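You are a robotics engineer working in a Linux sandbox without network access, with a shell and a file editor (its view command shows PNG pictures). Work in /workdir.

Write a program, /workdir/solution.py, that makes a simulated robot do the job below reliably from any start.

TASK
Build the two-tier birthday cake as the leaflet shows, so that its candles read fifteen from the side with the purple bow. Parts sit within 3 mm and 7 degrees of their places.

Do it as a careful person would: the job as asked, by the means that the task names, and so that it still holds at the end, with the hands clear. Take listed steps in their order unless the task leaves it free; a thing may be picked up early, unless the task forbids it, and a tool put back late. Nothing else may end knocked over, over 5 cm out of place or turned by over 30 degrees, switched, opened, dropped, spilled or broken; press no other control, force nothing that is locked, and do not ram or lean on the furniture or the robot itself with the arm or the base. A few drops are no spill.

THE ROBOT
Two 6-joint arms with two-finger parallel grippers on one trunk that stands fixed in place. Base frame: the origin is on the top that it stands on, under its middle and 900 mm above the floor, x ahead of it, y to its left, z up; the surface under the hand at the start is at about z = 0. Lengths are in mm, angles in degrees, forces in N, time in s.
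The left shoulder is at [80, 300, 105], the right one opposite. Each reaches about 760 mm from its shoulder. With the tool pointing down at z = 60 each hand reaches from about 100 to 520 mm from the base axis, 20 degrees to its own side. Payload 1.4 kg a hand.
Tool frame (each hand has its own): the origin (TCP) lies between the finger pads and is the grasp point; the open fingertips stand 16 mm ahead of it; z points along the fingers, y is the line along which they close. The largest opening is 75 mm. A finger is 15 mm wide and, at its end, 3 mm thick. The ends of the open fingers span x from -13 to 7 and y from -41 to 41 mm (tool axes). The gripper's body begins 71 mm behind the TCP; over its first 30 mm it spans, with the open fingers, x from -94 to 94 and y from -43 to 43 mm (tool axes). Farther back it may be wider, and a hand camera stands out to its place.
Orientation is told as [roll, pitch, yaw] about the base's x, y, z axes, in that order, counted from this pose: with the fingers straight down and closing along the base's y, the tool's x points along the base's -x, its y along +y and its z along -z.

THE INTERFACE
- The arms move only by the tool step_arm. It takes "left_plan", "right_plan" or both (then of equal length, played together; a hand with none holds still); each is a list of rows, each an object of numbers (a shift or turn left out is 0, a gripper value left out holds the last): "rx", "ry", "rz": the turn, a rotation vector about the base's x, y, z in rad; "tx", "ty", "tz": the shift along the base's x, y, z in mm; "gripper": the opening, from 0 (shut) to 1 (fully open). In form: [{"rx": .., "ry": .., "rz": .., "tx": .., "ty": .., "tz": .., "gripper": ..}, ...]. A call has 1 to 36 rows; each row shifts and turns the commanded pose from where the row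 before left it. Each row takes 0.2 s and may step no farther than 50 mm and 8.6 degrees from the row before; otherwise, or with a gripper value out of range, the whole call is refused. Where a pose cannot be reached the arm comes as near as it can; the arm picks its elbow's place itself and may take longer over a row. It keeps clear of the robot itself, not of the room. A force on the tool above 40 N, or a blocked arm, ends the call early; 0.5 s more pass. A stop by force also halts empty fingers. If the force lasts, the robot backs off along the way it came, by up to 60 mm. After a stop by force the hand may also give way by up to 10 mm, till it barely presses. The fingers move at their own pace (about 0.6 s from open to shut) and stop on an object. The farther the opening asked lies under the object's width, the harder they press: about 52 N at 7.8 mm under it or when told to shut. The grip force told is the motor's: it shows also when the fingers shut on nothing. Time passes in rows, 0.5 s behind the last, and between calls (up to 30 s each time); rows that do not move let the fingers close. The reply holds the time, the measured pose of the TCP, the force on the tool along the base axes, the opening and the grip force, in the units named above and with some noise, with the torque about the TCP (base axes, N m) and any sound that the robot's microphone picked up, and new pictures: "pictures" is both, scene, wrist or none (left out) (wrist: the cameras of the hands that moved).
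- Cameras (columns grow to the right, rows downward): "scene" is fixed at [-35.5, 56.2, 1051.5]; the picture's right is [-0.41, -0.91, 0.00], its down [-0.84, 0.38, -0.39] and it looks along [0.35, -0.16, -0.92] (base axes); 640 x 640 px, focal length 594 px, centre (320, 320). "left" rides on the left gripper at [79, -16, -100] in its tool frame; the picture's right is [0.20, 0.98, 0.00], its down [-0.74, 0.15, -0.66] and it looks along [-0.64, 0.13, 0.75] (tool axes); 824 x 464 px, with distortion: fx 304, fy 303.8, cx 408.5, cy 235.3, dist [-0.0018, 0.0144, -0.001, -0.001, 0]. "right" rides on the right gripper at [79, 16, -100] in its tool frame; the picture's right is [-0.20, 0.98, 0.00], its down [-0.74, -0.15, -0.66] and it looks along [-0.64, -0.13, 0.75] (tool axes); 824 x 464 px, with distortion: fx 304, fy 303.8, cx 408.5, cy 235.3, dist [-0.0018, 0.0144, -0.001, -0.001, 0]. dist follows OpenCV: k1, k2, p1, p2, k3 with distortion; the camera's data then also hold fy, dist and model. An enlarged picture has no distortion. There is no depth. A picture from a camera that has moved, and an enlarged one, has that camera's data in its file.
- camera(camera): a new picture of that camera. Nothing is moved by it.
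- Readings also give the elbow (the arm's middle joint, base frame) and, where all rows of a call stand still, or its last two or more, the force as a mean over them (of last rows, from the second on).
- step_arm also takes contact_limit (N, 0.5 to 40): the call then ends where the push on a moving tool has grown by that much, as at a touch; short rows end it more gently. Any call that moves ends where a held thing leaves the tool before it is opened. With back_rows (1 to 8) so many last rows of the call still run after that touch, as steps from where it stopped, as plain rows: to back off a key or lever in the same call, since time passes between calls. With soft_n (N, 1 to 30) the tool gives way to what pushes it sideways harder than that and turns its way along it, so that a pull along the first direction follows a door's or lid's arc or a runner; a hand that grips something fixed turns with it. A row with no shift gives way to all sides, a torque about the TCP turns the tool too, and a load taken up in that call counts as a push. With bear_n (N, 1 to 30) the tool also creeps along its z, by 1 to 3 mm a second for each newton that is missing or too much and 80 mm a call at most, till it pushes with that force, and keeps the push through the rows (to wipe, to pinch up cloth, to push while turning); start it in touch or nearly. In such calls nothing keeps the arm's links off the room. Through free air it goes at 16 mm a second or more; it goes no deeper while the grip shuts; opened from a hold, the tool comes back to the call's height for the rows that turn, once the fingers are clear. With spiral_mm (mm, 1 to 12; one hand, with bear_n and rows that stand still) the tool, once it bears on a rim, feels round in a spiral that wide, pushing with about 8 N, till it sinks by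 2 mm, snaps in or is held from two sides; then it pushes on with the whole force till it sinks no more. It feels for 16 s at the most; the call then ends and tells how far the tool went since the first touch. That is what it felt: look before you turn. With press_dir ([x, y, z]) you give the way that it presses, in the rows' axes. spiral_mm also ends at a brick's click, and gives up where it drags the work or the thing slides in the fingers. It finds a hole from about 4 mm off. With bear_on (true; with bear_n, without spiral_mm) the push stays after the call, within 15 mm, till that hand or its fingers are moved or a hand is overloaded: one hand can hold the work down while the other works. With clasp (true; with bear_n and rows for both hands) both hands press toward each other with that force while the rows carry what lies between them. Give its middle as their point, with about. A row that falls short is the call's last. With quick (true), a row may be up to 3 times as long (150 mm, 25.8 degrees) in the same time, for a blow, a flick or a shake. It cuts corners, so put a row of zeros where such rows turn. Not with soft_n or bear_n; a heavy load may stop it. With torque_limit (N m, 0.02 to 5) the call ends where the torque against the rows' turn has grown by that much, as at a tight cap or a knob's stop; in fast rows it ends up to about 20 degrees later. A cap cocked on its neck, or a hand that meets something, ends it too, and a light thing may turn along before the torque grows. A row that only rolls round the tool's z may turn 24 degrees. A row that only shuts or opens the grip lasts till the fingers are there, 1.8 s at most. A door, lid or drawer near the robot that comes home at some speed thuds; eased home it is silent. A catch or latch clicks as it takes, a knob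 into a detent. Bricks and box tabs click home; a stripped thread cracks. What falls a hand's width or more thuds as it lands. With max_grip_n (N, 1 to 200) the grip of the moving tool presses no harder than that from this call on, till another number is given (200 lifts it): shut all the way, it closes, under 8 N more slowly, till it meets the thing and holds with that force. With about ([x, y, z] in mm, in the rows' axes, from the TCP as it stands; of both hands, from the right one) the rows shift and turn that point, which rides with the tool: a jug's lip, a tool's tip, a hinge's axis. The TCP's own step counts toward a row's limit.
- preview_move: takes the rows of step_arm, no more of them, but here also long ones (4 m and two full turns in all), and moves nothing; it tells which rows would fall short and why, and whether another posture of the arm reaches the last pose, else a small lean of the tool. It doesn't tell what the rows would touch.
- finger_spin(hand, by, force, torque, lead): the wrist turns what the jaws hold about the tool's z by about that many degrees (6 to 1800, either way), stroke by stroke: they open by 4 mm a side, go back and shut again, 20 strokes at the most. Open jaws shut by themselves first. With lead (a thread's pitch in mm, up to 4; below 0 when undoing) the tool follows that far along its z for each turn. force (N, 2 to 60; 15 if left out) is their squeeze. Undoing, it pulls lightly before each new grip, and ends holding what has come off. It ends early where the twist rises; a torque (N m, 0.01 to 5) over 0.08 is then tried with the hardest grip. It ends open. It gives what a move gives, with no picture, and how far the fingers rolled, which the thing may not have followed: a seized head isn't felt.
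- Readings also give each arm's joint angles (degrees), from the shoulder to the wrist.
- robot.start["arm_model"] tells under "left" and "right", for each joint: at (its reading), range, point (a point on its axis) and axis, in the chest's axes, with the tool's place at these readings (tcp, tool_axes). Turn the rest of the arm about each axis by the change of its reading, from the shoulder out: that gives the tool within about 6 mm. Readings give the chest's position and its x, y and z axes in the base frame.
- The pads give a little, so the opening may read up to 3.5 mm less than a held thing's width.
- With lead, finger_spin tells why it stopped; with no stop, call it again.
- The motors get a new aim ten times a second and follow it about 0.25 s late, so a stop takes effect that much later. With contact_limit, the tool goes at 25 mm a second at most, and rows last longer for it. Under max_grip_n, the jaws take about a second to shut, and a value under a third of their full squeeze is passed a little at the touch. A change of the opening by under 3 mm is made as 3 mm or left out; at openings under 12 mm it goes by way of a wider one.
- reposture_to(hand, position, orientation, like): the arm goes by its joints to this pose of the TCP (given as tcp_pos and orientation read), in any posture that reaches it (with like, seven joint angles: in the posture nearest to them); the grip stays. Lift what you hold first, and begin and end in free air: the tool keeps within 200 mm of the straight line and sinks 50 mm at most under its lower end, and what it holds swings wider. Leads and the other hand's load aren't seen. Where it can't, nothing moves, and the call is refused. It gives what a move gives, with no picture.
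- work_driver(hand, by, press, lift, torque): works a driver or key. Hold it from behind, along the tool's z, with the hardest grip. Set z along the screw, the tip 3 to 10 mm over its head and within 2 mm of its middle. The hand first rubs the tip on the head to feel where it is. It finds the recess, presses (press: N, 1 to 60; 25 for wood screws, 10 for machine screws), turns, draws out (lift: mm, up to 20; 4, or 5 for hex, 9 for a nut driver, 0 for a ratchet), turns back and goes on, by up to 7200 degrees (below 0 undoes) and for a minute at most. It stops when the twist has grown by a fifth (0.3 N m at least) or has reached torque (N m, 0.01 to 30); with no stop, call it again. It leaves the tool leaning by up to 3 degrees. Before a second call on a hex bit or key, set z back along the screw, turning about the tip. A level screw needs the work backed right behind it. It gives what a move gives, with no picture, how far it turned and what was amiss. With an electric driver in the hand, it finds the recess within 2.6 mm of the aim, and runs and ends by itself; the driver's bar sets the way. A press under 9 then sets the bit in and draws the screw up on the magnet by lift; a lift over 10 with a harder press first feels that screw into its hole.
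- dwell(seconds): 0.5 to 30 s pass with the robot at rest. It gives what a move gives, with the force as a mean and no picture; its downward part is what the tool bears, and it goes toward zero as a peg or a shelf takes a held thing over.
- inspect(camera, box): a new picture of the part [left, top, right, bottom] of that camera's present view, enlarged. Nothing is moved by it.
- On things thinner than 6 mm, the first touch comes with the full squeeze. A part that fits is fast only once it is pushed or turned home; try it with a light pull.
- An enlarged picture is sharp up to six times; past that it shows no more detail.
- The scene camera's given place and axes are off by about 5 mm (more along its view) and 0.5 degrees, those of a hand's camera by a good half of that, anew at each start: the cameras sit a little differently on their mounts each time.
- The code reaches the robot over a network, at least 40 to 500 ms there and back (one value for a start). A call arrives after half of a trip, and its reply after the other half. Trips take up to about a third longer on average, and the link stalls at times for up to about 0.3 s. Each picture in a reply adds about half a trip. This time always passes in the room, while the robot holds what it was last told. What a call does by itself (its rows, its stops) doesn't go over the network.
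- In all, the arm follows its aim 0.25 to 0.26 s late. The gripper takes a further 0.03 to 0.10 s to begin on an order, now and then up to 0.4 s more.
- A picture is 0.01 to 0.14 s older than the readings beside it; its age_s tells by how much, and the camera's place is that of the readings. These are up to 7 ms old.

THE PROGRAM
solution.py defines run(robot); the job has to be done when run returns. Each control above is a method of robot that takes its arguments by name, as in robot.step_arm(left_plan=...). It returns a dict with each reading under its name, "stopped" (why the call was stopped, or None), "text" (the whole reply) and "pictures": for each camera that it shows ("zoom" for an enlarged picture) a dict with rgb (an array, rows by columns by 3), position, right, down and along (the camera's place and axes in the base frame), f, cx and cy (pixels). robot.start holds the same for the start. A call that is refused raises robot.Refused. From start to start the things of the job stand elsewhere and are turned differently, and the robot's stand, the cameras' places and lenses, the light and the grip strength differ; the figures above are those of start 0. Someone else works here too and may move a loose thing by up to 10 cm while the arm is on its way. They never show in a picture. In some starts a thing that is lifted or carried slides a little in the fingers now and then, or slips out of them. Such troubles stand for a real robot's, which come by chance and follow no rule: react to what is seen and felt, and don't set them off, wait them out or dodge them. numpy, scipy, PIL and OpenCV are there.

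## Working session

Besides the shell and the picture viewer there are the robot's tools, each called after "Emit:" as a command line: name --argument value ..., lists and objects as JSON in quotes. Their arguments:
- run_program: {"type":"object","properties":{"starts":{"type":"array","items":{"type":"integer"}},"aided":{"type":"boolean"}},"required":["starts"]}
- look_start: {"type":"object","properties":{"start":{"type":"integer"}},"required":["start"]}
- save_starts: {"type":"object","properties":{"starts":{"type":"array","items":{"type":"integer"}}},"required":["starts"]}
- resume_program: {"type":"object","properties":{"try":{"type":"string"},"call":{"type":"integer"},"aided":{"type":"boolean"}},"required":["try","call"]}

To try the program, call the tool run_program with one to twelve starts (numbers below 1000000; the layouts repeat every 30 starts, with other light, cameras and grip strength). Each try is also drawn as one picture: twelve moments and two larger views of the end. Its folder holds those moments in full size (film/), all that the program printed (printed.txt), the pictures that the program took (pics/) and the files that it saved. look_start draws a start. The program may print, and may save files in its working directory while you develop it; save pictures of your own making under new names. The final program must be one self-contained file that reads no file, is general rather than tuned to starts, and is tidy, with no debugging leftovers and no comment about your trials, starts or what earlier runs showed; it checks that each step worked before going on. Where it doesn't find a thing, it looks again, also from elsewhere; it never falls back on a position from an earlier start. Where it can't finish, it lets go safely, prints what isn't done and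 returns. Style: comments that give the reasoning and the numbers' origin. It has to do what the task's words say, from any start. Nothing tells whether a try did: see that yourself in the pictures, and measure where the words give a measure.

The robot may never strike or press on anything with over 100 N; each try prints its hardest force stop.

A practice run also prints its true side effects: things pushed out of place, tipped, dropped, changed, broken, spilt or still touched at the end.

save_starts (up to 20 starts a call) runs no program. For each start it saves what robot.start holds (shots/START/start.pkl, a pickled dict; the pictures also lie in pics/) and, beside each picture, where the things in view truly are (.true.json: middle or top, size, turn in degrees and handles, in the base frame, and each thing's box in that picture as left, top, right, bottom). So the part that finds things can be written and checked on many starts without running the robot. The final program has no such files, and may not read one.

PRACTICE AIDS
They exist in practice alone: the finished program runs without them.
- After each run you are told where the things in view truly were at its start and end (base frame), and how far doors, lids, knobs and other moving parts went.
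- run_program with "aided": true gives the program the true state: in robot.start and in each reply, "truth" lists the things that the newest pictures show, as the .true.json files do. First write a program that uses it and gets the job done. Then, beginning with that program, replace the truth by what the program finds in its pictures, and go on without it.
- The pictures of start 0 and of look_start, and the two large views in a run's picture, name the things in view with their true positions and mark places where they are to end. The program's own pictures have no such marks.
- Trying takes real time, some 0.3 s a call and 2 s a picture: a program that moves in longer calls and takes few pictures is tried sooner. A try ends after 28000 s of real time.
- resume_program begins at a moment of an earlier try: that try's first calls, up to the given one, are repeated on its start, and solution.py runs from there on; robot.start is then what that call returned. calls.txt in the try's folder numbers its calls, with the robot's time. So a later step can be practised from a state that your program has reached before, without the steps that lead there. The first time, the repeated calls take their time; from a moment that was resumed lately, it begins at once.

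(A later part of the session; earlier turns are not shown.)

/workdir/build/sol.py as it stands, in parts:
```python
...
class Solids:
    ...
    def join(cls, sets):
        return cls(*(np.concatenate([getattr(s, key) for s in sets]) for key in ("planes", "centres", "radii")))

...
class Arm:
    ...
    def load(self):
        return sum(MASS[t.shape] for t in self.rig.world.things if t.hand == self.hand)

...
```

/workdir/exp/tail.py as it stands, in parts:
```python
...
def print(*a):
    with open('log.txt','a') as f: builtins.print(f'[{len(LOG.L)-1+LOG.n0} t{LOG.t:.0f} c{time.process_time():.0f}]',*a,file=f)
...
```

```bash
cd /workdir && grep -v "  see" runs/026_start35/log.txt | cut -c1-170 | awk '/plan_pick small/{f=1} f' | head -150
```

```text
[317 t684 c70] plan_pick small cake right cost 8.3 w12 z87 lean 10 at [ 327. -464.   22.] from [ 327. -464.   22.] tilt 2 (1s)
[331 t713 c71] shut (9.4, 4.9) (0s)
[334 t716 c72] refind 0.54 (1s)
[334 t716 c72] gauge FAIL (1s)
[339 t735 c72] gauge pw (0s)
[346 t759 c72] gauge pw (0s)
[350 t765 c72] let go [-313.7   18.8 -112. ] [3.6, -1.8, -2.0]
[355 t772 c72] checkpoint 355
[355 t772 c73] plan_pick small cake right cost 3.7 w12 z86 lean 30 at None from [ 324. -463.   21.] tilt 2 (1s)
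[369 t800 c73] shut (9.7, 5.8) (0s)
[372 t804 c73] gauge pw (0s)
[372 t804 c74] plan_held small cake right cost 0.5 w12 z86 lean 32 at None (0s)
[376 t818 c74] change_side True (0s)
[378 t821 c74] gauge pw doubt 0.39 (0s)
[382 t826 c75] gauge pw doubt 0.38 (0s)
[391 t840 c75] poke (array([-3.1, -1. , -1. ]), [-3.3, -1.2, -2.1]) (0s)
[393 t842 c75] gauge pw doubt 0.37 (0s)
[399 t850 c75] gauge pw doubt 0.37 (0s)
[408 t864 c75] poke (array([-1.7, -1.2,  0.4]), [-2.2, 0.8, 0.9]) (0s)
[410 t867 c76] gauge pw doubt 0.37 (0s)
[416 t874 c76] gauge pw doubt 0.37 (0s)
[419 t879 c76] poke (array([ 0.3,  0.5, -1. ]), [-2.5, -0.7, -2.2]) (0s)
[421 t882 c76] gauge pw doubt 0.36 (0s)
[427 t889 c77] gauge pw doubt 0.37 (0s)
[436 t903 c77] poke (array([-1.2,  0.7, -0.9]), [-2.2, -0.4, -2.9]) (0s)
[438 t906 c77] gauge pw doubt 0.37 (0s)
[444 t913 c77] gauge pw doubt 0.37 (0s)
[453 t926 c77] poke (array([-2.7, -1.5, -1.4]), [-0.5, -0.6, 1.1]) (0s)
[455 t929 c78] gauge pw doubt 0.36 (0s)
[455 t929 c78] let go [-1.8 -0.2  7.3] [-1.1, -0.2, 1.2]
[457 t933 c78] SETBACK the right arm would pass a joint's limit
[457 t933 c78] the right arm would pass a joint's limit
[457 t933 c78] sits small cake False [-1.6 -0.   7.3] tilt 0.2 yaw 0.7
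[457 t933 c78] checkpoint 457
[457 t933 c78] plan_pick small cake right cost 13.4 w12 z86 lean 30 at None from [ 295. -151.  141.] tilt 0 (0s)
[460 t940 c78] SETBACK the small cake is not as it was
[463 t944 c78] the small cake is not as it was
[481 t990 c80] find_missing [('small cake', 1.0, [296, -150, 185], 1)] (1s)
[481 t990 c80] seek small cake (2s)
[481 t990 c80] sits small cake True [-1.5 -1.   0.1] tilt 0.9 yaw -2.2
[481 t990 c80] checkpoint 481
[481 t990 c81] plan_pick crown right cost 2.7 w36 z62 lean 50 at None from [ 303. -578.    9.] tilt 1 (1s)
[499 t1047 c84] find_missing [('crown', 0.82, [305, -583, 45], 1)] (3s)
[505 t1068 c88] find_missing [('crown', 0.9, [306, -583, 45], 0)] (3s)
[505 t1068 c88] seek crown (7s)
[505 t1068 c88] checkpoint 505
[505 t1068 c88] plan_pick crown right cost 2.7 w36 z62 lean 50 at None from [ 306. -583.   10.] tilt 0 (0s)
[516 t1094 c88] shut (36.7, 21.6) (0s)
[519 t1099 c88] gauge g (0s)
[519 t1099 c88] plan_held crown right cost 0.5 w39 z63 lean 54 at None (0s)
[523 t1114 c88] change_side True (0s)
[525 t1117 c89] gauge g doubt 1.19 (0s)
[528 t1130 c89] change_side True (0s)
[530 t1133 c89] gauge g doubt 0.87 (0s)
[532 t1137 c89] change_side True (0s)
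[534 t1140 c89] gauge g doubt 0.66 (0s)
[538 t1146 c90] gauge g doubt 0.31 (0s)
[543 t1153 c90] poke (array([ 0.6,  0.9, -4.6]), [0.0, -1.7, 0.7]) (0s)
[557 t1170 c90] gauge g doubt 0.30 (0s)
[557 t1170 c90] let go [ 0.2 -2.   0.9] [-0.4, 0.6, 2.0]
[563 t1179 c90] sits crown True [ 0.5 -1.7  1.3] tilt 0.8 
[563 t1179 c90] sits crown True [ 0.5 -1.7  1.3] tilt 0.8 
[563 t1179 c90] sits crown True [ 0.5 -1.7  1.3] tilt 0.8 
[563 t1179 c90] checkpoint 563
[563 t1179 c92] plan_pick candle 1 left cost 27.0 w12 z42 lean 60 at None from [ 186. -382.   11.] tilt 0 (1s)
[563 t1179 c93] plan_pick candle 5 right cost 12.1 w12 z57 lean 50 at None from [ 180. -457.   10.] tilt 0 (1s)
[573 t1203 c93] shut (11.5, 23.4) (0s)
[576 t1207 c93] gauge p (0s)
[576 t1207 c93] plan_held candle 5 left cost 15.3 w27 z29 lean 100 at [181. -14. 216.] (0s)
[583 t1230 c94] gauge p (0s)
[586 t1234 c94] gauge p (0s)
[589 t1239 c94] shut (22.3, 21.2) (0s)
[594 t1246 c94] gauge p (0s)
[594 t1246 c94] plan_held candle 5 left cost 7.3 w24 z29 lean 99 at None (0s)
[599 t1262 c94] change_side True (0s)
[601 t1264 c94] gauge p doubt 0.58 (0s)
[603 t1268 c94] change_side True (0s)
[605 t1270 c95] gauge p doubt 0.45 (0s)
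[609 t1275 c95] gauge p doubt 0.46 (0s)
[612 t1280 c95] poke (array([-0.1, -0.9, -2.5]), [-1.5, 2.1, 0.3]) (0s)
[618 t1287 c95] gauge p doubt 0.56 (0s)
[620 t1295 c95] change_side True (0s)
[622 t1298 c95] gauge p doubt 0.42 (0s)
[626 t1304 c95] poke (array([ 1.6, -2. , -2.6]), [-2.8, 3.6, 0.6]) (0s)
[632 t1310 c96] gauge p doubt 0.64 (0s)
[634 t1315 c96] change_side True (0s)
[636 t1318 c96] gauge p doubt 0.50 (0s)
[641 t1325 c96] poke (array([ 1.3, -2.8, -0.7]), [-1.8, 3.9, 2.9]) (0s)
[647 t1332 c96] gauge p doubt 0.64 (0s)
[650 t1344 c96] change_side True (0s)
[652 t1347 c97] gauge p doubt 0.40 (0s)
[657 t1354 c97] poke (array([ 1.2, -1.5, -5.5]), [-1.7, 2.1, 0.3]) (0s)
[665 t1364 c97] gauge p doubt 0.58 (0s)
[670 t1372 c97] poke (array([ 1.1, -2.5, -0.8]), [-3.5, 2.5, 3.0]) (0s)
[676 t1378 c97] gauge p doubt 0.52 (0s)
[680 t1384 c97] poke (array([ 2.1, -2.6, -0.6]), [-1.0, 0.4, 3.3]) (0s)
[686 t1392 c97] gauge p doubt 0.54 (0s)
[691 t1400 c97] poke (array([ 0.6, -2.3, -5.4]), [-1.7, 2.3, 3.6]) (0s)
[695 t1404 c97] SETBACK the candle 5 does not find its way in
[697 t1406 c97] the candle 5 does not find its way in
[698 t1408 c97] Traceback (most recent call last):
  File "solution.py", line 2661, in run
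    else: _run(LOG)
          ~~~~^^^^^
  File "solution.py", line 2551, in run
    done = job.build()
  File "solution.py", line 2530, in build
    self.fill(places)
    ~~~~~~~~~^^^^^^^^
  File "solution.py", line 2647, in fill
    if LOG.t>T_CAP: raise TimeoutError('time cap')
                    ^^^^^^^^^^^^^^^^^^^^^^^^^^^^^^
TimeoutError: time cap
```

```bash
cd /workdir && cat lg.py jl.py cm.py rp.py | head -120; python3 lg.py 026_start30 272 284
```

```text
# python3 lg.py RUN from to : calls in brief
import sys,pickle,numpy as np
L=pickle.load(open(f'/workdir/runs/{sys.argv[1]}/log.pkl','rb'));n0=int(sys.argv[4]) if len(sys.argv)>4 else 0
for i in range(int(sys.argv[2]),min(int(sys.argv[3])+1,len(L)+n0)):
    n,k,r=L[i-n0];hs=[h for h in('left','right') if h+'_plan' in k] or [k.get('hand','left')];h=hs[0]
    rows=k.get(h+'_plan',[]);o={a:b for a,b in k.items() if not a.endswith('_plan')}
    s=np.array([[x.get(c,0) for c in('tx','ty','tz')] for x in rows]).reshape(-1,3).sum(0).round(1)
    print(i,f"t{r.get('time')}",h[0],len(rows),s,'g',[round(x['gripper']*75,1) for x in rows if 'gripper' in x],o,'->',r.get(h+'_tcp_pos'),'F',r.get(h+'_force'),'w',r.get(h+'_gripper_width'),r.get(h+'_finger_force'),r['stopped'] or '',' '.join(l for l in r['text'].split('\n') if not l.startswith(('left_','right_','time','chest')))[:260])
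# python3 jl.py RUN hand from to : aims against readings
import sys;from dv import *
L=pickle.load(open(f'/workdir/runs/{sys.argv[1]}/log.pkl','rb'));h=sys.argv[2];a,b=int(sys.argv[3]),int(sys.argv[4])
aim=tool_reading(L[0][2],h)
for i,(n,k,r) in enumerate(L[:b+1]):
    if n=='step_arm' and h+'_plan' in k:
        for x in k[h+'_plan']:
            aim=pose(aim[:3,3]+[x.get(c,0) for c in('tx','ty','tz')],Rotation.from_rotvec([x.get(c,0) for c in('rx','ry','rz')]).as_matrix()@aim[:3,:3])
        if r['stopped'] or 'out of reach' in r['text']: aim=tool_reading(r,h)
        if i>=a:
            q=inverse(h,tool_reading(r,h));print(i,'q',(q/DEG).round(2),'aim-q',((inverse(h,aim)-q)/DEG).round(2),r[h+'_tcp_pos'],r[h+'_force'],r[h+'_torque'])
# montage of crops: python3 cm.py RUN from to [cols]
import sys,glob,os,cv2,numpy as np
run,a,b=sys.argv[1],int(sys.argv[2]),int(sys.argv[3]);cols=int(sys.argv[4]) if len(sys.argv)>4 else 6
fs=[f for f in sorted(glob.glob(f'/workdir/runs/{run}/crops/*.jpg')) if a<=int(os.path.basename(f)[:4])<=b]
ims=[]
for f in fs:
    im=cv2.imread(f);n=os.path.basename(f)[:-4].split('_');cv2.putText(im,f'{int(n[0])} {n[2]} {n[3]}',(2,12),0,.42,(0,255,255),1);ims.append(im)
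while len(ims)%cols: ims.append(np.zeros_like(ims[0]))
if os.path.exists('/workdir/tmp/a.png'): os.remove('/workdir/tmp/a.png')
cv2.imwrite('/workdir/tmp/a.png',np.vstack([np.hstack(ims[i:i+cols]) for i in range(0,len(ims),cols)]))
# replay helpers: run the present code against the logged replies of a run
from dv import *
import sol
_t=open('/workdir/exp/tail.py').read()
_t=_t.split('_measure=')[0].replace('def print','def print_')
_t=_t.replace(",BOTTLE_CAP)",")")
exec(_t)
class End(Exception): pass
class Fake:
    class Refused(Exception): pass
    def __init__(s,L,n,stop=None): s.L=L;s.n=n;s.start=L[0][2];s.stop=stop;s.truth=[]
    def __getattr__(s,name):
        if name.startswith('__'): raise AttributeError(name)
        def f(**k):
            s.n+=1
            if s.n>=len(s.L) or (s.stop and s.n>s.stop): raise End
            n,kk,r=s.L[s.n]
            if n!=name or ('pictures' in kk)!=('pictures' in k): raise End(f'diverged at {s.n}: {n} {name}')
            if r['pictures']: s.truth=r.get('truth',[])
            return r
        return f
def resume(run,n,stop=None,f=None):
    global LOG
    L=loadrun(run);LOG=Fake(L,n,stop)
    job=Un(open(f'/workdir/runs/{run}/'+(f or f'ck{n}.pkl'),'rb')).load()
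    return job,LOG
def show(w,view,things,s=1.5):
    im=None
    for t in things:
        l=w.fit(view,t)
        if l is not None: im=draw(view,l,im,s);print(t.shape.name,'share %.2f n%d/%d'%(l.share,l.count,l.whole),(l.twist*[1,1,1,57,57,57]).round(1))
        else: print(t.shape.name,'none')
    return im if im is not None else draw(view,None,None,s)
def save(ims,cols=2):
    if os.path.exists('/workdir/tmp/a.png'): os.remove('/workdir/tmp/a.png')
    ims=list(ims)
    while len(ims)%cols: ims.append(np.zeros_like(ims[0]))
    Image.fromarray(np.vstack([np.hstack(ims[i:i+cols]) for i in range(0,len(ims),cols)])).save('/workdir/tmp/a.png')
def stateat(L,n):
    st={}
    for _,k,r in L[:n+1]:
        if 'left_tcp_pos' in r:
            for h in HANDS:
                q=inverse(h,tool_reading(r,h));tr=np.zeros(6)
                if h in st: tr=np.clip(st[h].travel+(q-st[h].q)/(.5*DEG),-1,1)
                st[h]=ArmState(q,tr,r[h+'_gripper_width'])
    return st
def scaled(shape,M):
    ms=[]
    for m in shape.marks:
        k=Mark(m.points@M,m.colour,True,m.rough)
        if (k.outward*m.outward).sum()<0: k.outward=-k.outward
        ms.append(k)
    s=Shape(shape.name,[Piece(p.corners@M,p.colour,p.rough) for p in shape.pieces],ms);s.middle=shape.middle
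    return s
def fitscale(w,v,t,d,ratios,others=(1,),sp=(1.5,1.5,1.5,2,2,2)):
    out=[];P=w.P.copy();w.loosen(t,sp);e=cross(d,UP)
    for r in ratios:
        for o in others:
            t.shape=scaled(SMALL_CAKE,np.eye(3)-(1-r)*np.outer(d,d)-(1-o)*np.outer(e,e));l=w.fit(v,t)
            if l is not None:
                res=np.sqrt(np.average(np.minimum(l.edges**2,2)))
                out.append((round(l.share,2),round(r,3),o,l))
    t.shape=SMALL_CAKE;w.P=P
    return sorted(out,key=lambda x:-x[0])
272 t510.3 r 2 [-1.3  4.3 10.7] g [] {} -> [332.1, -388.6, 106.3] F [0.5, -1.3, -0.3] w 26.8 0.1  right joints allow a turn about the tool's z of: [190.0, -60.0]
273 t511.4 r 2 [0.2 0.3 1.6] g [] {} -> [331.6, -388.1, 106.3] F [0.7, -0.9, -0.7] w 26.8 0.1  right joints allow a turn about the tool's z of: [190.0, -60.0]
274 t512.5 r 2 [0.  0.5 1.5] g [] {} -> [330.7, -386.4, 107.0] F [1.1, 0.0, -1.6] w 26.8 0.0  right joints allow a turn about the tool's z of: [190.0, -60.0]
275 t513.8 r 2 [0. 0. 0.] g [15.5] {} -> [330.6, -385.5, 107.3] F [1.6, -0.5, -0.5] w 16.9 0.2  right joints allow a turn about the tool's z of: [190.0, -60.0]
276 t515.3 r 2 [0. 0. 0.] g [8.5] {'max_grip_n': 5} -> [331.6, -386.2, 107.7] F [1.0, -0.9, -0.5] w 11.2 6.2  right joints allow a turn about the tool's z of: [190.0, -60.0]
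277 t518.5 l 0 [0. 0. 0.] g [] {'seconds': 2.5} -> [365.9, -49.1, 176.3] F [-2.2, 0.1, -1.2] w 10.4 0.1  
278 t519.6 r 2 [0. 0. 0.] g [] {'max_grip_n': 9.5} -> [331.7, -386.0, 107.9] F [0.6, -1.2, -0.4] w 9.1 20.9  right joints allow a turn about the tool's z of: [190.0, -60.0]
279 t522.8 l 0 [0. 0. 0.] g [] {'seconds': 2.5} -> [366.0, -49.1, 176.3] F [-2.3, -0.3, 0.2] w 10.4 0.1  
280 tNone r 3 [ 3.7 -4.  21.2] g [] {} -> None F None w None None  every row is in reach
281 t524.2 r 4 [ 9.3  1.6 43.6] g [] {} -> [331.1, -386.1, 108.4] F [-0.8, 0.2, -0.4] w 9.6 3.7 stopped in row 1 (right hand): the held thing left the tool; the commanded pose is now the measured one right joints allow a turn about the tool's z of: [190.0, -60.0] stopped in row 1 (right hand): the held thing left the tool; the commanded pose is now the measured one
282 t525.2 r 3 [0. 0. 0.] g [] {} -> [331.3, -386.0, 108.5] F [-0.5, 1.9, 1.0] w 9.4 3.0 stopped in row 3 (right hand): the held thing left the tool; the commanded pose is now the measured one right joints allow a turn about the tool's z of: [190.0, -60.0] stopped in row 3 (right hand): the held thing left the tool; the commanded pose is now the measured one
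283 tNone r 36 [-59.7 289.  136.8] g [] {} -> None F None w None None  every row is in reach
284 t533.5 r 36 [-58.7 294.3 154.1] g [] {} -> [266.4, -96.9, 258.4] F [-2.1, -1.2, -3.4] w 9.1 0.0  right joints allow a turn about the tool's z of: [110.0, -130.0]
```

View /workdir/runs/026_start35/film.png

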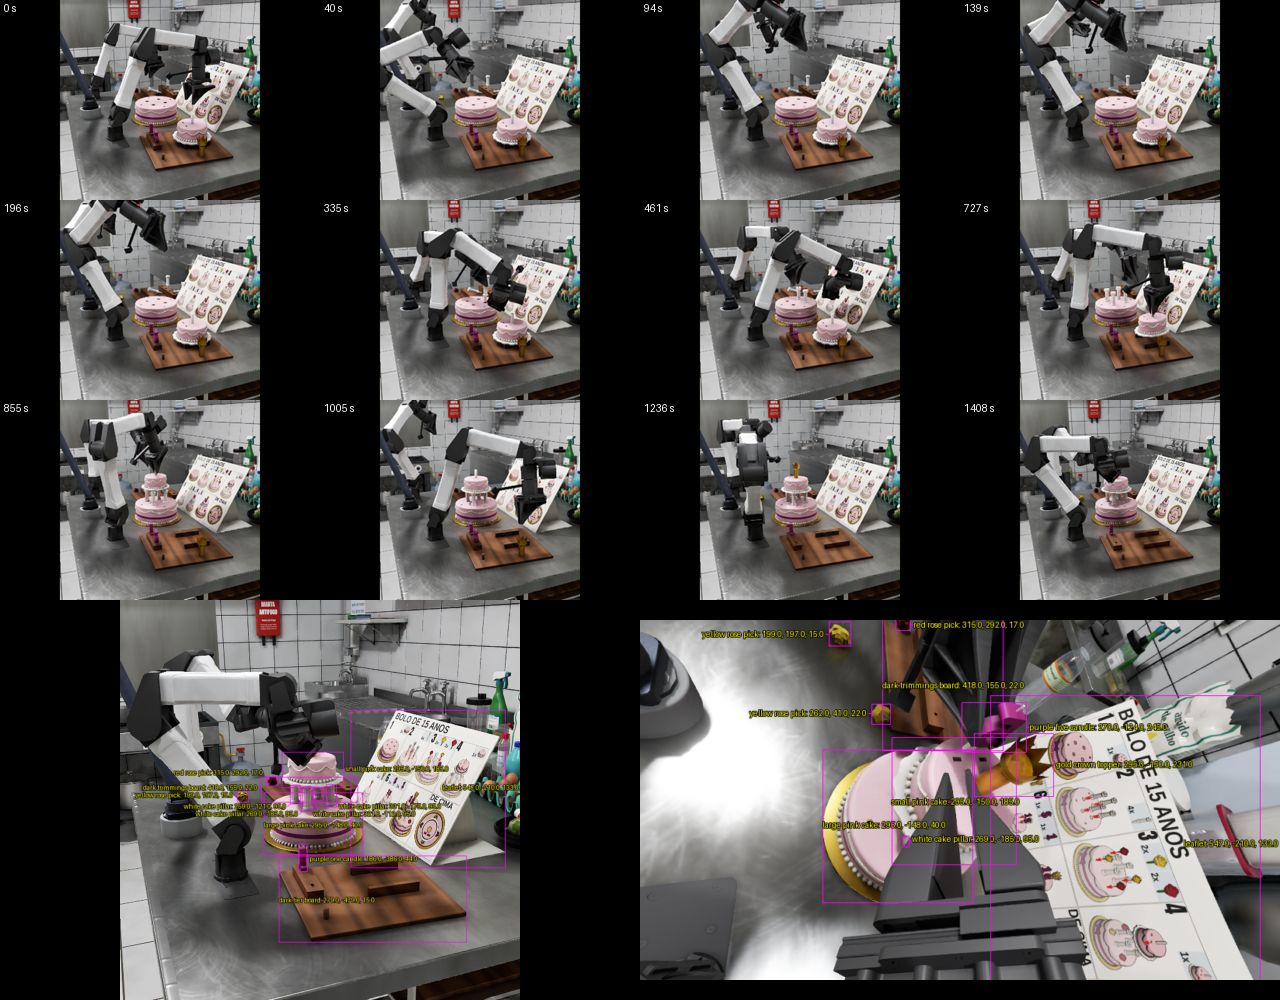

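```bash
cd /workdir; ls runs | sed 's/_start.*//' | uniq -c; ls exp; cat exp/x6.py
```

```text
      1 003
      3 004
      2 005
      1 006
     12 007
      1 008
      1 009
      4 010
      4 011
     10 012
     12 013
     12 014
     12 015
     12 016
     12 017
      6 018
     12 019
     12 020
      8 021
      2 022
      1 023
     10 024
     12 025
      2 026
ba.py
m1.py
noroses.py
t1.py
t10.py
t11.py
t12.py
t13.py
t14.py
t15.py
t16.py
t17.py
t18.py
t19.py
t2.py
t20.py
t21.py
t22.py
t23.py
t24.py
t25.py
t26.py
t3.py
t4.py
t5.py
t6.py
t7.py
t8.py
t9.py
tail.py
x1.py
x2.py
x3.py
x4.py
x5.py
x6.py
x7.py
x8.py

SURVEY.pop('left')
# each stage: ask, limit, extra readings
Q=[[(15.5,200,0),(10.9,200,2),(0,1,2),(None,4,1),(None,9.5,2)],
   [(14.4,200,0),(8.5,1.5,3),(None,4.5,1),(None,9.5,2)],
   [(14.4,200,0),(10.6,1.5,2),(0,1.5,2),(None,4.5,1),(None,9.5,2)],
   [(15.5,200,0),(10.5,200,3),(8.5,1,2),(None,4,1),(None,9.5,2)]]
def _run(robot):
    s=int(os.getcwd().split('start')[-1]);rng=np.random.default_rng(s)
    Lookout.find_bow=Lookout.cover=Lookout.find_missing=lambda *a:None
    job=Job(robot);job.eyes.survey();w=job.world;rig=job.rig;sm=w.named(SMALL_CAKE)[0];g=Grips.of(SMALL_CAKE);h='right';arm=job.arms[h]
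    lean=np.degrees(np.arccos(-g.T[:,0,2,2]))
    p=best_grip(sm,h,g,pick_costs(w,h,sm,g,sm.T)+np.where(np.abs(lean-30)<1,0,50)[:,None]+20*(((sm.T@g.T)[...,0,2])<0.3));print(fplan(p))
    def tool(b,y=0): return sm.T@p.grip@pose((0,y,-b))
    rig.go(h,w.readings_for(h,tool(BACK)),26,[UNSEEN.at(pose((0,0,-30)))])
    W=np.diag([1,1,.7,25,25,25])
    for k in range(N):
        if k%5==0:
            arm.slide(tool(BACK/2),26);w.loosen(sm,(2,2,.3,.2,.2,2));job.eyes.look(h,sm)
        y=rng.uniform(-.7,.7);arm.slide(tool(0,y));arm.settle(tool(0,y),np.zeros(3),W,1.5,2)
        t='';least=99
        try:
            for ask,most,n in Q[s%len(Q)]:
                t+=f" |{'' if ask is None else ask},{most}"
                for i in range(n+1):
                    try: arm.send(np.zeros((1,6)),None if i else ask,**({} if i else dict(max_grip_n=most)))
                    finally: t+=f' {arm.state.width}/{arm.squeeze:.1f}';least=min(least,arm.state.width)
        except Setback as e: t+=' !'
        print('SHUT',t)
        with contextlib.suppress(Setback): arm.send(np.zeros((3,6)),24,max_grip_n=200)
        if least<8.2: break
    arm.slide(tool(BACK));print('end')
N=10
```

```bash
cd /workdir && cat > tmp/gs.py <<'EOF'
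import pickle,glob,sys
for run in sorted(sum([glob.glob(f'runs/{p}*') for p in sys.argv[1:]],[])):
    try: L=pickle.load(open(run+'/log.pkl','rb'))
    except Exception as e: continue
    out=[];on=0
    for i,(n,k,r) in enumerate(L):
        rows=k.get('right_plan',[])
        g=[round(x['gripper']*75,1) for x in rows if 'gripper' in x]
        if k.get('max_grip_n',99)<20: on=7
        if on and 'right_gripper_width' in r:
            on-=1
            mv=max([abs(x.get('tz',0)) for x in rows]+[0])>.5
            out.append(f"{'|' if on==6 else ''}{'d' if n=='dwell' else '^' if mv else ''}{g[0] if g else ''}{'L%g'%k['max_grip_n'] if 'max_grip_n' in k else ''}({r['right_gripper_width']},{r['right_finger_force']}){'!' if r['stopped'] else ''}")
    if out: print(run[5:],' '.join(out)[:330])
EOF
python3 tmp/gs.py 020 026
```

```text
020_start108 |0.0L5(11.5,4.5) (11.2,4.0) (11.2,4.3) (11.2,3.7) |L9.5(10.5,6.7) (10.2,5.4) (10.0,8.3) (9.8,7.7) 24.0L200(23.8,0.1) ^(23.8,0.0) 16.0L200(15.8,0.1) |0.0L6(9.8,3.5) (9.8,4.6) (10.0,4.4) (10.0,4.7) |L9.5(9.5,9.4) (9.5,8.7) (9.5,8.1) (9.5,7.9) 24.0L200(24.5,0.0) ^(24.5,0.1) 15.8L200(15.5,0.1) |0.0L5(10.0,3.3) (10.0,3.1) (10.0,3.4) 
020_start109 |8.5L5(10.8,3.6) (11.0,4.1) (11.0,3.8) (11.0,4.1) |L9.5(10.1,6.2) (10.1,6.0) (9.9,5.7) (9.9,5.2) 24.0L200(23.8,0.1) ^(23.8,0.1) 16.0L200(15.8,0.0) |8.5L6(10.4,3.3) (10.4,2.9) (10.4,3.2) (10.3,3.0) |L9.5(9.7,8.2) (9.7,7.0) (9.5,7.1) (9.5,7.0) 24.0L200(23.6,0.0) ^(23.6,0.2) 15.9L200(15.7,0.0) |8.5L5(10.1,2.9) (10.1,3.0) (10.1,3.4)
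020_start110 |0.0L5(11.1,4.4) (11.1,4.7) (11.1,4.0) (11.1,4.4) |L9.5(10.0,6.4) (9.9,5.5) (9.9,4.9) (9.9,5.2) 24.0L200(23.8,0.1) ^(23.8,0.1) ^(23.8,0.1) |0.0L6(10.4,3.5) (10.4,3.1) (10.4,2.8) (10.4,2.7) |L9.5(9.9,8.4) (9.5,7.0) (9.5,7.5) (9.5,7.3) 24.0L200(23.6,0.0) ^(23.6,0.1) 16.2L200(16.7,0.1) |0.0L5(10.5,2.0) (10.5,2.6) (10.5,1.9) (10.5,2
020_start111 |8.5L5(10.5,5.7) (10.4,4.7) (10.4,4.3) (10.4,5.0) |L9.5(9.9,8.1) (9.9,7.6) (9.9,7.4) (9.7,6.9) 24.0L200(23.6,0.0) ^(23.6,0.0) ^(23.6,0.1) |8.5L6(10.0,2.5) (10.4,3.6) (10.2,3.8) (10.2,3.4) |L9.5(9.7,8.1) (9.5,7.1) (9.5,6.5) (9.5,6.2) 24.0L200(24.5,0.1) ^(24.5,0.1) 15.9L200(15.5,0.1) |8.5L5(10.4,16.7) (9.7,3.1) (9.9,3.7) (9.9,3.9)
020_start112 |0.0L5(11.2,3.5) (11.2,3.8) (11.2,3.1) (11.2,3.3) |L9.5(10.4,6.0) (9.8,8.6) (9.7,7.3) (9.7,6.8) 24.0L200(23.8,0.1) ^(23.8,0.1) (23.8,0.0) |0.0L6(10.1,2.7) (10.2,2.9) (10.2,3.4) (10.2,3.4) |L9.5(9.8,9.1) (9.6,7.6) (9.6,7.0) (9.6,6.7) 24.0L200(23.6,0.1) ^(23.6,0.1) 16.0L200(15.7,0.3) |0.0L5(10.2,2.8) (10.2,3.3) (10.3,2.5) (10.3,3.
020_start113 |8.5L5(10.5,3.2) (10.5,2.7) (10.5,2.5) (10.5,2.6) |L9.5(9.9,8.5) (9.7,7.8) (9.7,6.4) (9.7,7.0) 24.0L200(23.6,0.2) ^(23.6,0.1) 16.1L200(15.6,0.0) |8.5L6(9.4,3.0) (9.5,4.5) (9.7,5.0) (9.7,5.1) |L9.5(9.7,4.6) (9.7,4.9) (9.7,5.0) (9.7,5.0) 24.0L200(23.6,0.2) ^(23.6,0.1) 16.3L200(16.7,0.0) |8.5L5(8.8,29.3) (9.5,3.1)! 24.0L200(23.5,0.
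020_start114 |0.0L5(11.2,7.0) (10.8,5.2) (10.7,3.8) (10.7,3.3) |L9.5(8.8,19.0) (8.1,47.8) (7.4,8.1) (7.5,8.6) d(7.5,7.9) (7.5,9.0) 24.0L200(24.4,0.1)
020_start115 |8.5L5(8.6,23.0) (11.3,0.1)! 24.0L200(24.3,0.0) ^(24.3,0.1)
020_start116 |0.0L5(10.4,3.0) (10.4,2.8) (10.4,2.5) (10.4,2.7) |L9.5(9.9,7.4) (9.5,7.8) (9.5,6.8) (9.5,6.2) 24.0L200(23.6,0.1) ^(23.6,0.2) (23.6,0.1) |0.0L6(10.4,4.2) (10.4,4.3) (10.4,3.5) (10.2,3.8) |L9.5(9.9,8.3) (9.5,7.7) (9.5,7.3) (9.5,6.8) 24.0L200(23.5,0.0) ^(23.5,0.0) 16.1L200(16.5,0.0) |0.0L5(9.0,2.1) (8.7,4.5) (8.7,5.3) (8.8,5.5) |L
020_start117 |8.5L5(10.4,4.1) (10.4,4.2) (10.4,3.5) (10.4,4.0) |L9.5(10.1,8.1) (9.7,6.8) (9.7,7.0) (9.7,7.1) 24.0L200(23.8,0.0) ^(23.8,0.0) 16.0L200(15.8,0.1) |8.5L6(10.4,3.3) (10.4,3.2) (10.4,3.2) (10.4,3.0) |L9.5(10.1,7.5) (9.7,7.3) (9.7,7.1) (9.7,6.7) 24.0L200(23.8,0.1) ^(23.8,0.1) 16.0L200(15.5,0.1) |8.5L5(10.1,3.1) (10.1,3.5) (10.4,2.7)
020_start118 |0.0L5(8.8,26.3) (8.0,21.5) (7.2,18.7) (7.2,16.7) d(6.8,5.6) (6.8,6.2) 24.0L200(24.0,0.1)
020_start119 |8.5L5(10.5,3.9) (10.5,4.1) (10.5,4.5) (10.8,4.1) |L9.5(10.1,7.8) (9.8,6.7) (9.8,6.5) (9.8,6.3) 24.0L200(23.8,0.0) ^(23.8,0.1) 15.9L200(15.7,0.0) |8.5L6(9.4,3.1) (9.4,4.9) (9.4,5.1) (9.4,5.1) |L9.5(9.4,5.4) (9.4,4.5) (9.4,5.4) (9.4,5.5) 24.0L200(23.4,0.0) ^(23.4,0.0) ^(23.4,0.0) |8.5L5(10.1,17.3) (7.0,56.9)! 24.0L200(23.8,0.1) ^
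026_start30 |8.5L5(11.2,6.2) d(10.7,2.6) |L9.5(9.1,20.9) d(9.4,33.3) ^(9.6,3.7)! (9.4,3.0)! ^(9.1,0.0) ^(9.1,0.1) (9.1,0.1)
026_start35 |8.5L5(11.5,3.8) d(9.4,5.1) |L9.5(9.4,5.5) d(9.4,4.9) ^(9.4,4.0) (9.4,4.0) (9.4,4.3) (9.4,4.5) (9.4,4.0) |8.5L5(10.4,2.3) d(10.4,2.0) |L9.5(10.1,7.4) d(9.7,5.8) ^(9.7,5.9) (9.7,6.2) ^(9.7,5.4) (9.7,6.1) (9.7,5.5)
```

```bash
cd /workdir && for r in 019 021 022 023 024 025; do echo == $r; for d in runs/${r}_*; do echo "${d#runs/} $(head -2 $d/log.txt | tail -1 | cut -c1-150)"; done | head -3; done; cat exp/x7.py | head -40; grep -h SHUT runs/024*/log.txt | wc -l;  grep -h SHUT runs/025*/log.txt | wc -l
```

```text
== 019
019_start100 [29 t78 c4]   see r small cake  0.87 n182/227 s0.6 [ 0.1 -1.1  0.1 -0.2 -0.5 -0.4] err [-1.2  2.2  0.8] tilt 1/0
019_start101 [29 t80 c5]   see r small cake  0.79 n175/222 s2.5 [-0.9 -0.4 -0.  -1.3 -2.  -4.3] err [-2.   1.4  1.3] tilt 0/0
019_start102 [29 t81 c5]   see r small cake  0.71 n179/229 s0.6 [-0.2 -1.4 -1.2 -0.1 -0.1  0.5] err [-1.2  0.5  1.3] tilt 2/0
== 021
021_start120 [29 t78 c4]   see r small cake  0.82 n180/229 s0.4 [ 0.3 -0.4 -0.3  0.2 -0.2 -1. ] 
021_start121 [29 t73 c4]   see r small cake  0.83 n180/228 s0.4 [ 0.8 -1.3  0.2 -0.2 -0.3  0.1] 
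021_start123 [29 t72 c5]   see r small cake  0.84 n181/227 s1.3 [-0.3 -0.3 -0.8 -0.6 -1.2 -1.1] 
== 022
022_start120 
022_start123 
== 023
023_start123 
== 024
024_start120 [28 t78 c5]   see r small cake  0.84 n195/240 s0.3 [ 0.9  0.3 -0.2  0.2  0.2 -0.6] err [-0.3 -0.1  1.2] tilt 0/0
024_start121 [25 t64 c5] small cake right cost 0.0 w66 z70 lean 41 at None
024_start123 [25 t63 c4] small cake right cost 0.0 w66 z70 lean 41 at None
== 025
025_start150 [28 t75 c17] VAR 40 7 (np.float64(66.42953731106161), array([ 1.54,  5.7 , 81.55]), array([ -1.52, -55.68,  50.79]))
025_start151 [28 t79 c18] VAR 30 4 (np.float64(66.36539417837199), array([ 2.17,  5.49, 82.12]), array([  1.32, -55.68,  50.7 ]))
025_start153 [28 t76 c16] VAR -50 3 (np.float64(70.293598610408), array([-1.36,  5.74, 98.96]), array([ -1.  , -55.69,  49.89]))

SURVEY.pop('left')
def wide_grip(lean,roll,inside=7,clear=2.5):
    R=rot(0,roll*DEG)@rot(1,lean*DEG)@TOOL_DOWN;s=np.sign(roll)
    e=border([(-1,0,16),(5,0,16),(7,0,4),(8,0,-28),(-40,0,-28),(-12,0,4)],.3)
    g=64.;p=np.array([0,-25*s,66.])
    for _ in range(6):
        hi=(e+(0,s*g/2,0))@R.T+p;lo=(e-(0,s*g/2,0))@R.T+p
        p[0]+=-inside-hi[:,0].min();p[2]+=62+clear-hi[:,2].min()
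        hi=(e+(0,s*g/2,0))@R.T+p;lo=(e-(0,s*g/2,0))@R.T+p
        a=hi[np.abs(hi[:,0])<5.8];ga=s*a[:,1]-np.sqrt(5.9**2-a[:,0]**2)
        b=lo[(lo[:,2]<59)&(np.abs(lo[:,0])<50)];gb=-s*b[:,1]-np.sqrt(55.7**2-b[:,0]**2)
        g-=ga.min()+gb.min();p[1]-=s*(ga.min()-gb.min())/2
    return pose(p,R),g,a[ga.argmin()],b[gb.argmin()]
# kind, then for each grip (under, limit)
Q={0:('dowel',[(8.5,200)]*8),1:('wide',[(2,200),(3,200),(4,200),(4,200),(4,200),(4,200)]),
   2:('wide',[(4,200),(6,200),(8,200),(4,200)]),3:('wide',[(60,5),(60,7),(60,7),(60,7.9),(60,7),(60,7)])}
def _run(robot):
    s=int(os.getcwd().split('start')[-1]);rng=np.random.default_rng(s);kind,todo=Q[s%4]
    Lookout.find_bow=Lookout.cover=Lookout.find_missing=lambda *a:None
    job=Job(robot);job.eyes.survey();w=job.world;rig=job.rig;sm=w.named(SMALL_CAKE)[0];g=Grips.of(SMALL_CAKE);h='right';arm=job.arms[h]
    if kind=='dowel':
        lean=np.degrees(np.arccos(-g.T[:,0,2,2]))
        p=best_grip(sm,h,g,pick_costs(w,h,sm,g,sm.T)+np.where(np.abs(lean-30)<1,0,50)[:,None]+20*(((sm.T@g.T)[...,0,2])<0.3));wide=26
    else:
        G=[wide_grip(40,r) for r in (12,-12)];print(G[0][1:])
        g=Grips([(pose(R=rot(2,a*DEG))@x[0])[None] for x in G for a in ALL_ROUND],[G[0][1]]*72,[0]*72)
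        p=best_grip(sm,h,g,pick_costs(w,h,sm,g,sm.T)+20*(((sm.T@g.T)[...,0,2])<0.2));wide=75
    print(fplan(p))
    def tool(b): return shifted(sm.T@p.grip,b*UP) if kind=='wide' else sm.T@p.grip@pose((0,0,-b))
    def shot(tag):
        v=rig.picture(h);r=LOG.L[-1][2];t=[t for t in r['truth'] if t['name']=='small pink cake']
        vv=rig.views;rig.views=[];dump(w,f'w{len(LOG.L)-1}.pkl');rig.views=vv
        print('shot',tag,r[h+'_gripper_width'],r[h+'_finger_force'],np.round(r[h+'_tcp_pos']),[(x['centre'],x['tilt'],x['yaw']) for x in t])
    rig.go(h,w.readings_for(h,tool(55 if kind=='wide' else BACK)),wide,[UNSEEN.at(pose((0,0,-30)))])
    W=np.diag([1,1,1,25,25,25])
    for k,(under,most) in enumerate(todo):
        if kind=='wide' or k==0:
            w.loosen(sm,(2,2,.3,.2,.2,2))
            for b in (20,0):
48
55head: cannot open 'runs/022_start120/log.txt' for reading: No such file or directory
head: cannot open 'runs/022_start123/log.txt' for reading: No such file or directory
head: cannot open 'runs/023_start123/log.txt' for reading: No such file or directory
```

```bash
cd /workdir && for d in runs/021_*; do echo "${d#runs/} $(grep -h 'small cake right cost' $d/log.txt | cut -c1-80)"; grep -h SHUT $d/log.txt | sed 's/.*SHUT//' | cut -c1-170; done | head -75
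```

```text
021_start120 [25 t69 c4] small cake right cost 1.6 w12 z86 lean 30 at None
  |15.5,200 16.0/0.1 |10.9,200 10.3/51.8 11.1/0.1 !
  |15.5,200 15.1/0.1 |10.9,200 11.1/0.0 11.1/0.0 11.1/0.2 |0,1 8.8/3.0 8.8/2.8 8.8/2.6 |,4 9.0/2.9 9.0/3.3 |,9.5 8.5/7.3 8.2/6.4 8.2/6.8
  |15.5,200 15.2/0.1 |10.9,200 11.2/0.1 11.2/0.0 11.2/0.0 |0,1 8.8/2.0 8.8/2.0 8.8/2.2 |,4 8.8/2.2 8.8/2.2 |,9.5 8.5/7.9 8.2/7.2 8.2/6.8
  |15.5,200 15.1/0.1 |10.9,200 11.1/0.1 11.1/0.0 11.1/0.1 |0,1 8.7/2.5 8.7/2.7 8.8/2.8 |,4 8.8/2.7 8.8/2.5 |,9.5 8.3/8.6 8.1/6.5 8.1/6.5
021_start121 [25 t64 c4] small cake right cost 1.6 w12 z86 lean 30 at None
  |14.4,200 13.9/0.0 |8.5,1.5 11.0/4.0 11.3/3.3 11.3/3.6 11.3/3.7 |,4.5 11.3/3.5 11.3/3.7 |,9.5 10.7/7.1 10.4/5.9 10.4/5.8
  |14.4,200 14.5/0.1 |8.5,1.5 11.0/2.0 11.0/2.0 11.0/1.3 11.0/2.0 |,4.5 11.0/1.6 11.0/1.7 |,9.5 10.4/7.8 10.1/5.7 9.9/5.2
  |14.4,200 13.9/0.2 |8.5,1.5 11.6/2.9 11.6/3.4 11.6/3.4 11.6/4.0 |,4.5 11.6/3.4 11.6/3.4 |,9.5 10.7/16.9 9.6/6.7 9.6/6.4
  |14.4,200 14.8/0.0 |8.5,1.5 10.7/17.0 10.1/3.9 10.1/3.7 10.1/3.4 |,4.5 10.1/3.9 10.1/3.8 |,9.5 9.6/7.6 9.6/7.6 9.6/6.7
  |14.4,200 14.5/0.0 |8.5,1.5 11.3/4.5 11.0/3.1 11.0/2.1 11.0/2.5 |,4.5 10.4/3.0 10.4/2.8 |,9.5 9.9/7.4 9.6/7.0 9.6/6.0
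  |14.4,200 14.8/0.0 |8.5,1.5 11.3/3.7 11.6/3.8 11.3/3.4 11.6/4.0 |,4.5 11.6/4.2 11.6/4.8 |,9.5 10.4/16.8 9.0/4.7 9.3/5.3
  |14.4,200 14.2/0.0 |8.5,1.5 11.0/3.7 10.7/3.0 10.7/1.7 10.4/1.5 |,4.5 8.7/18.4 9.6/0.0 !
  |14.4,200 14.8/0.1 |8.5,1.5 9.6/36.7 9.6/3.0 9.6/3.4 9.6/3.7 |,4.5 9.6/2.3 9.6/2.6 |,9.5 9.3/3.6 9.3/4.1 9.3/3.4
  |14.4,200 14.2/0.1 |8.5,1.5 10.4/1.2 10.4/1.1 9.3/21.7 9.6/5.5 !
  |14.4,200 14.5/0.1 |8.5,1.5 9.3/22.0 9.0/6.7 !
021_start123 [25 t63 c5] small cake right cost 1.6 w12 z86 lean 30 at None
  |15.5,200 16.0/0.1 |10.5,200 10.9/21.8 9.0/41.8 !
  |15.5,200 16.0/0.1 |10.5,200 10.9/1.3 10.9/1.0 10.9/0.3 10.9/0.6 |8.5,1 10.9/0.3 10.9/0.4 10.9/0.5 |,4 9.4/21.4 12.1/0.0 !
  |15.5,200 15.2/0.1 |10.5,200 10.1/0.4 10.1/0.3 10.1/0.2 10.1/0.4 |8.5,1 9.8/0.1 !
  |15.5,200 15.2/0.0 |10.5,200 10.1/0.4 10.1/0.0 10.1/0.0 10.1/0.3 |8.5,1 9.0/0.0 !
  |15.5,200 15.2/0.1 |10.5,200 10.1/0.0 10.1/0.2 10.1/0.0 10.1/0.1 |8.5,1 9.4/2.3 !
  |15.5,200 15.2/0.1 |10.5,200 10.1/0.0 10.1/0.0 10.1/0.0 10.1/0.1 |8.5,1 8.6/24.7 9.4/1.1 !
  |15.5,200 15.2/0.0 |10.5,200 10.1/0.0 10.1/0.1 10.1/0.1 10.1/0.0 |8.5,1 9.0/0.6 !
  |15.5,200 16.0/0.1 |10.5,200 10.9/0.1 10.9/0.2 10.9/0.0 10.9/0.1 |8.5,1 9.0/19.0 9.4/0.1 !
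  |15.5,200 15.2/0.0 |10.5,200 10.1/0.9 10.1/0.1 10.1/0.1 10.1/0.1 |8.5,1 9.0/0.6 !
  |15.5,200 15.2/0.1 |10.5,200 10.1/0.4 10.1/0.9 10.1/0.1 10.1/0.3 |8.5,1 8.6/25.0 9.4/2.2 !
021_start124 [25 t64 c5] small cake right cost 1.6 w12 z86 lean 30 at None
  |15.5,200 16.0/0.2 |10.9,200 8.9/47.6 !
  |15.5,200 15.6/0.0 |10.9,200 10.4/0.1 10.4/0.0 10.4/0.0 |0,1 8.9/20.9 7.4/4.1 7.8/5.3 |,4 7.8/5.7 7.8/5.7 |,9.5 7.8/5.8 7.8/6.3 7.8/6.4
021_start125 [25 t66 c4] small cake right cost 1.6 w12 z86 lean 30 at None
  |14.4,200 14.2/0.1 |8.5,1.5 10.4/4.1 10.4/3.4 10.4/4.3 10.4/3.6 |,4.5 10.4/4.8 10.4/4.7 |,9.5 9.7/7.2 9.7/6.7 9.7/6.1
  |14.4,200 14.6/0.1 |8.5,1.5 11.6/4.8 11.2/3.3 11.2/3.3 11.2/3.7 |,4.5 11.2/4.3 11.2/3.2 |,9.5 10.4/7.0 10.3/4.8 10.3/5.3
  |14.4,200 14.1/0.0 |8.5,1.5 11.8/3.1 11.6/1.9 11.4/1.9 11.6/2.5 |,4.5 11.0/3.1 11.0/2.0 |,9.5 10.3/6.5 10.1/6.0 9.9/4.8
  |14.4,200 13.9/0.0 |8.5,1.5 11.0/33.8 11.0/4.1 11.0/3.7 11.0/3.2 |,4.5 11.0/3.8 11.0/4.2 |,9.5 10.4/7.9 10.1/5.4 10.1/5.1
  |14.4,200 14.1/0.1 |8.5,1.5 11.6/2.8 11.2/2.1 11.2/1.3 11.2/1.4 |,4.5 10.1/20.0 9.1/4.1 |,9.5 9.1/4.6 9.3/5.3 9.3/4.3
  |14.4,200 14.2/0.0 |8.5,1.5 10.1/19.5 9.3/4.5 9.5/4.3 9.5/4.8 |,4.5 9.5/5.2 9.5/4.9 |,9.5 9.5/5.5 9.5/5.3 9.5/5.3
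  |14.4,200 14.4/0.0 |8.5,1.5 11.0/2.9 11.0/3.2 11.0/4.0 11.0/3.2 |,4.5 11.0/3.4 11.2/3.6 |,9.5 9.1/16.5 9.1/4.5 9.1/4.5
  |14.4,200 14.2/0.1 |8.5,1.5 11.0/3.7 10.8/2.8 10.6/2.0 10.6/1.8 |,4.5 9.1/22.4 9.3/2.9 !
  |14.4,200 14.4/0.2 |8.5,1.5 10.6/1.3 10.6/0.9 9.1/21.0 9.7/0.0 !
  |14.4,200 14.4/0.1 |8.5,1.5 9.1/20.4 9.9/0.1 !
021_start126 [25 t68 c5] small cake right cost 1.6 w12 z86 lean 30 at None
  |14.4,200 14.8/0.1 |10.6,1.5 11.5/4.6 11.5/4.6 11.5/3.7 |0,1.5 11.5/4.7 11.5/3.7 11.5/3.5 |,4.5 11.5/3.5 11.5/3.4 |,9.5 9.7/39.9 9.4/7.9 9.4/7.8
  |14.4,200 14.4/0.1 |10.6,1.5 10.8/28.6 11.2/2.9 11.2/1.3 |0,1.5 10.8/1.9 10.8/1.6 10.8/1.3 |,4.5 9.4/17.4 9.0/5.7 |,9.5 9.0/6.0 9.0/7.0 9.0/5.8
  |14.4,200 14.0/0.1 |10.6,1.5 9.0/37.9 !
  |14.4,200 14.4/0.3 |10.6,1.5 10.8/2.2 10.8/1.4 10.8/0.7 !
  |14.4,200 14.8/0.1 |10.6,1.5 10.8/0.9 10.8/0.9 10.8/0.3 |0,1.5 9.4/19.9 7.9/4.9 8.3/6.3 |,4.5 8.3/5.8 8.3/5.6 |,9.5 8.3/5.6 8.3/6.0 8.3/6.0
021_start127 [25 t66 c4] small cake right cost 1.6 w12 z86 lean 30 at None
  |15.5,200 15.5/0.0 |10.5,200 11.5/6.0 11.2/4.2 11.2/4.7 11.2/4.2 |8.5,1 11.2/3.6 11.2/4.3 11.2/4.2 |,4 11.2/3.9 11.2/3.8 |,9.5 10.4/7.4 10.1/5.4 10.1/5.4
  |15.5,200 15.1/0.0 |10.5,200 11.5/7.3 11.2/4.9 10.8/3.9 10.4/2.8 !
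  |15.5,200 15.5/0.1 |10.5,200 11.5/4.6 10.8/0.0 !
  |15.5,200 15.8/0.0 |10.5,200 10.8/0.5 10.8/0.2 10.8/0.2 10.8/0.0 |8.5,1 8.6/17.9 9.4/7.4 !
  |15.5,200 15.1/0.0 |10.5,200 10.4/1.2 10.4/1.1 10.4/0.9 10.4/0.7 |8.5,1 10.1/2.6 9.7/2.5 9.7/2.0 |,4 9.7/1.2 9.7/2.2 |,9.5 9.0/7.4 6.8/56.9 !
021_start130 [25 t64 c4] small cake right cost 1.6 w12 z86 lean 30 at None
  |14.4,200 14.6/0.0 |10.6,1.5 11.4/4.1 !
  |14.4,200 14.2/0.0 |10.6,1.5 11.2/34.8 8.6/58.1 !
  |14.4,200 14.2/0.1 |10.6,1.5 10.2/0.0 10.2/0.0 10.2/0.0 |0,1.5 8.6/24.4 7.5/18.2 7.0/5.5 |,4.5 7.0/5.7 7.2/6.9 |,9.5 7.2/6.5 7.2/6.2 7.2/6.4
```

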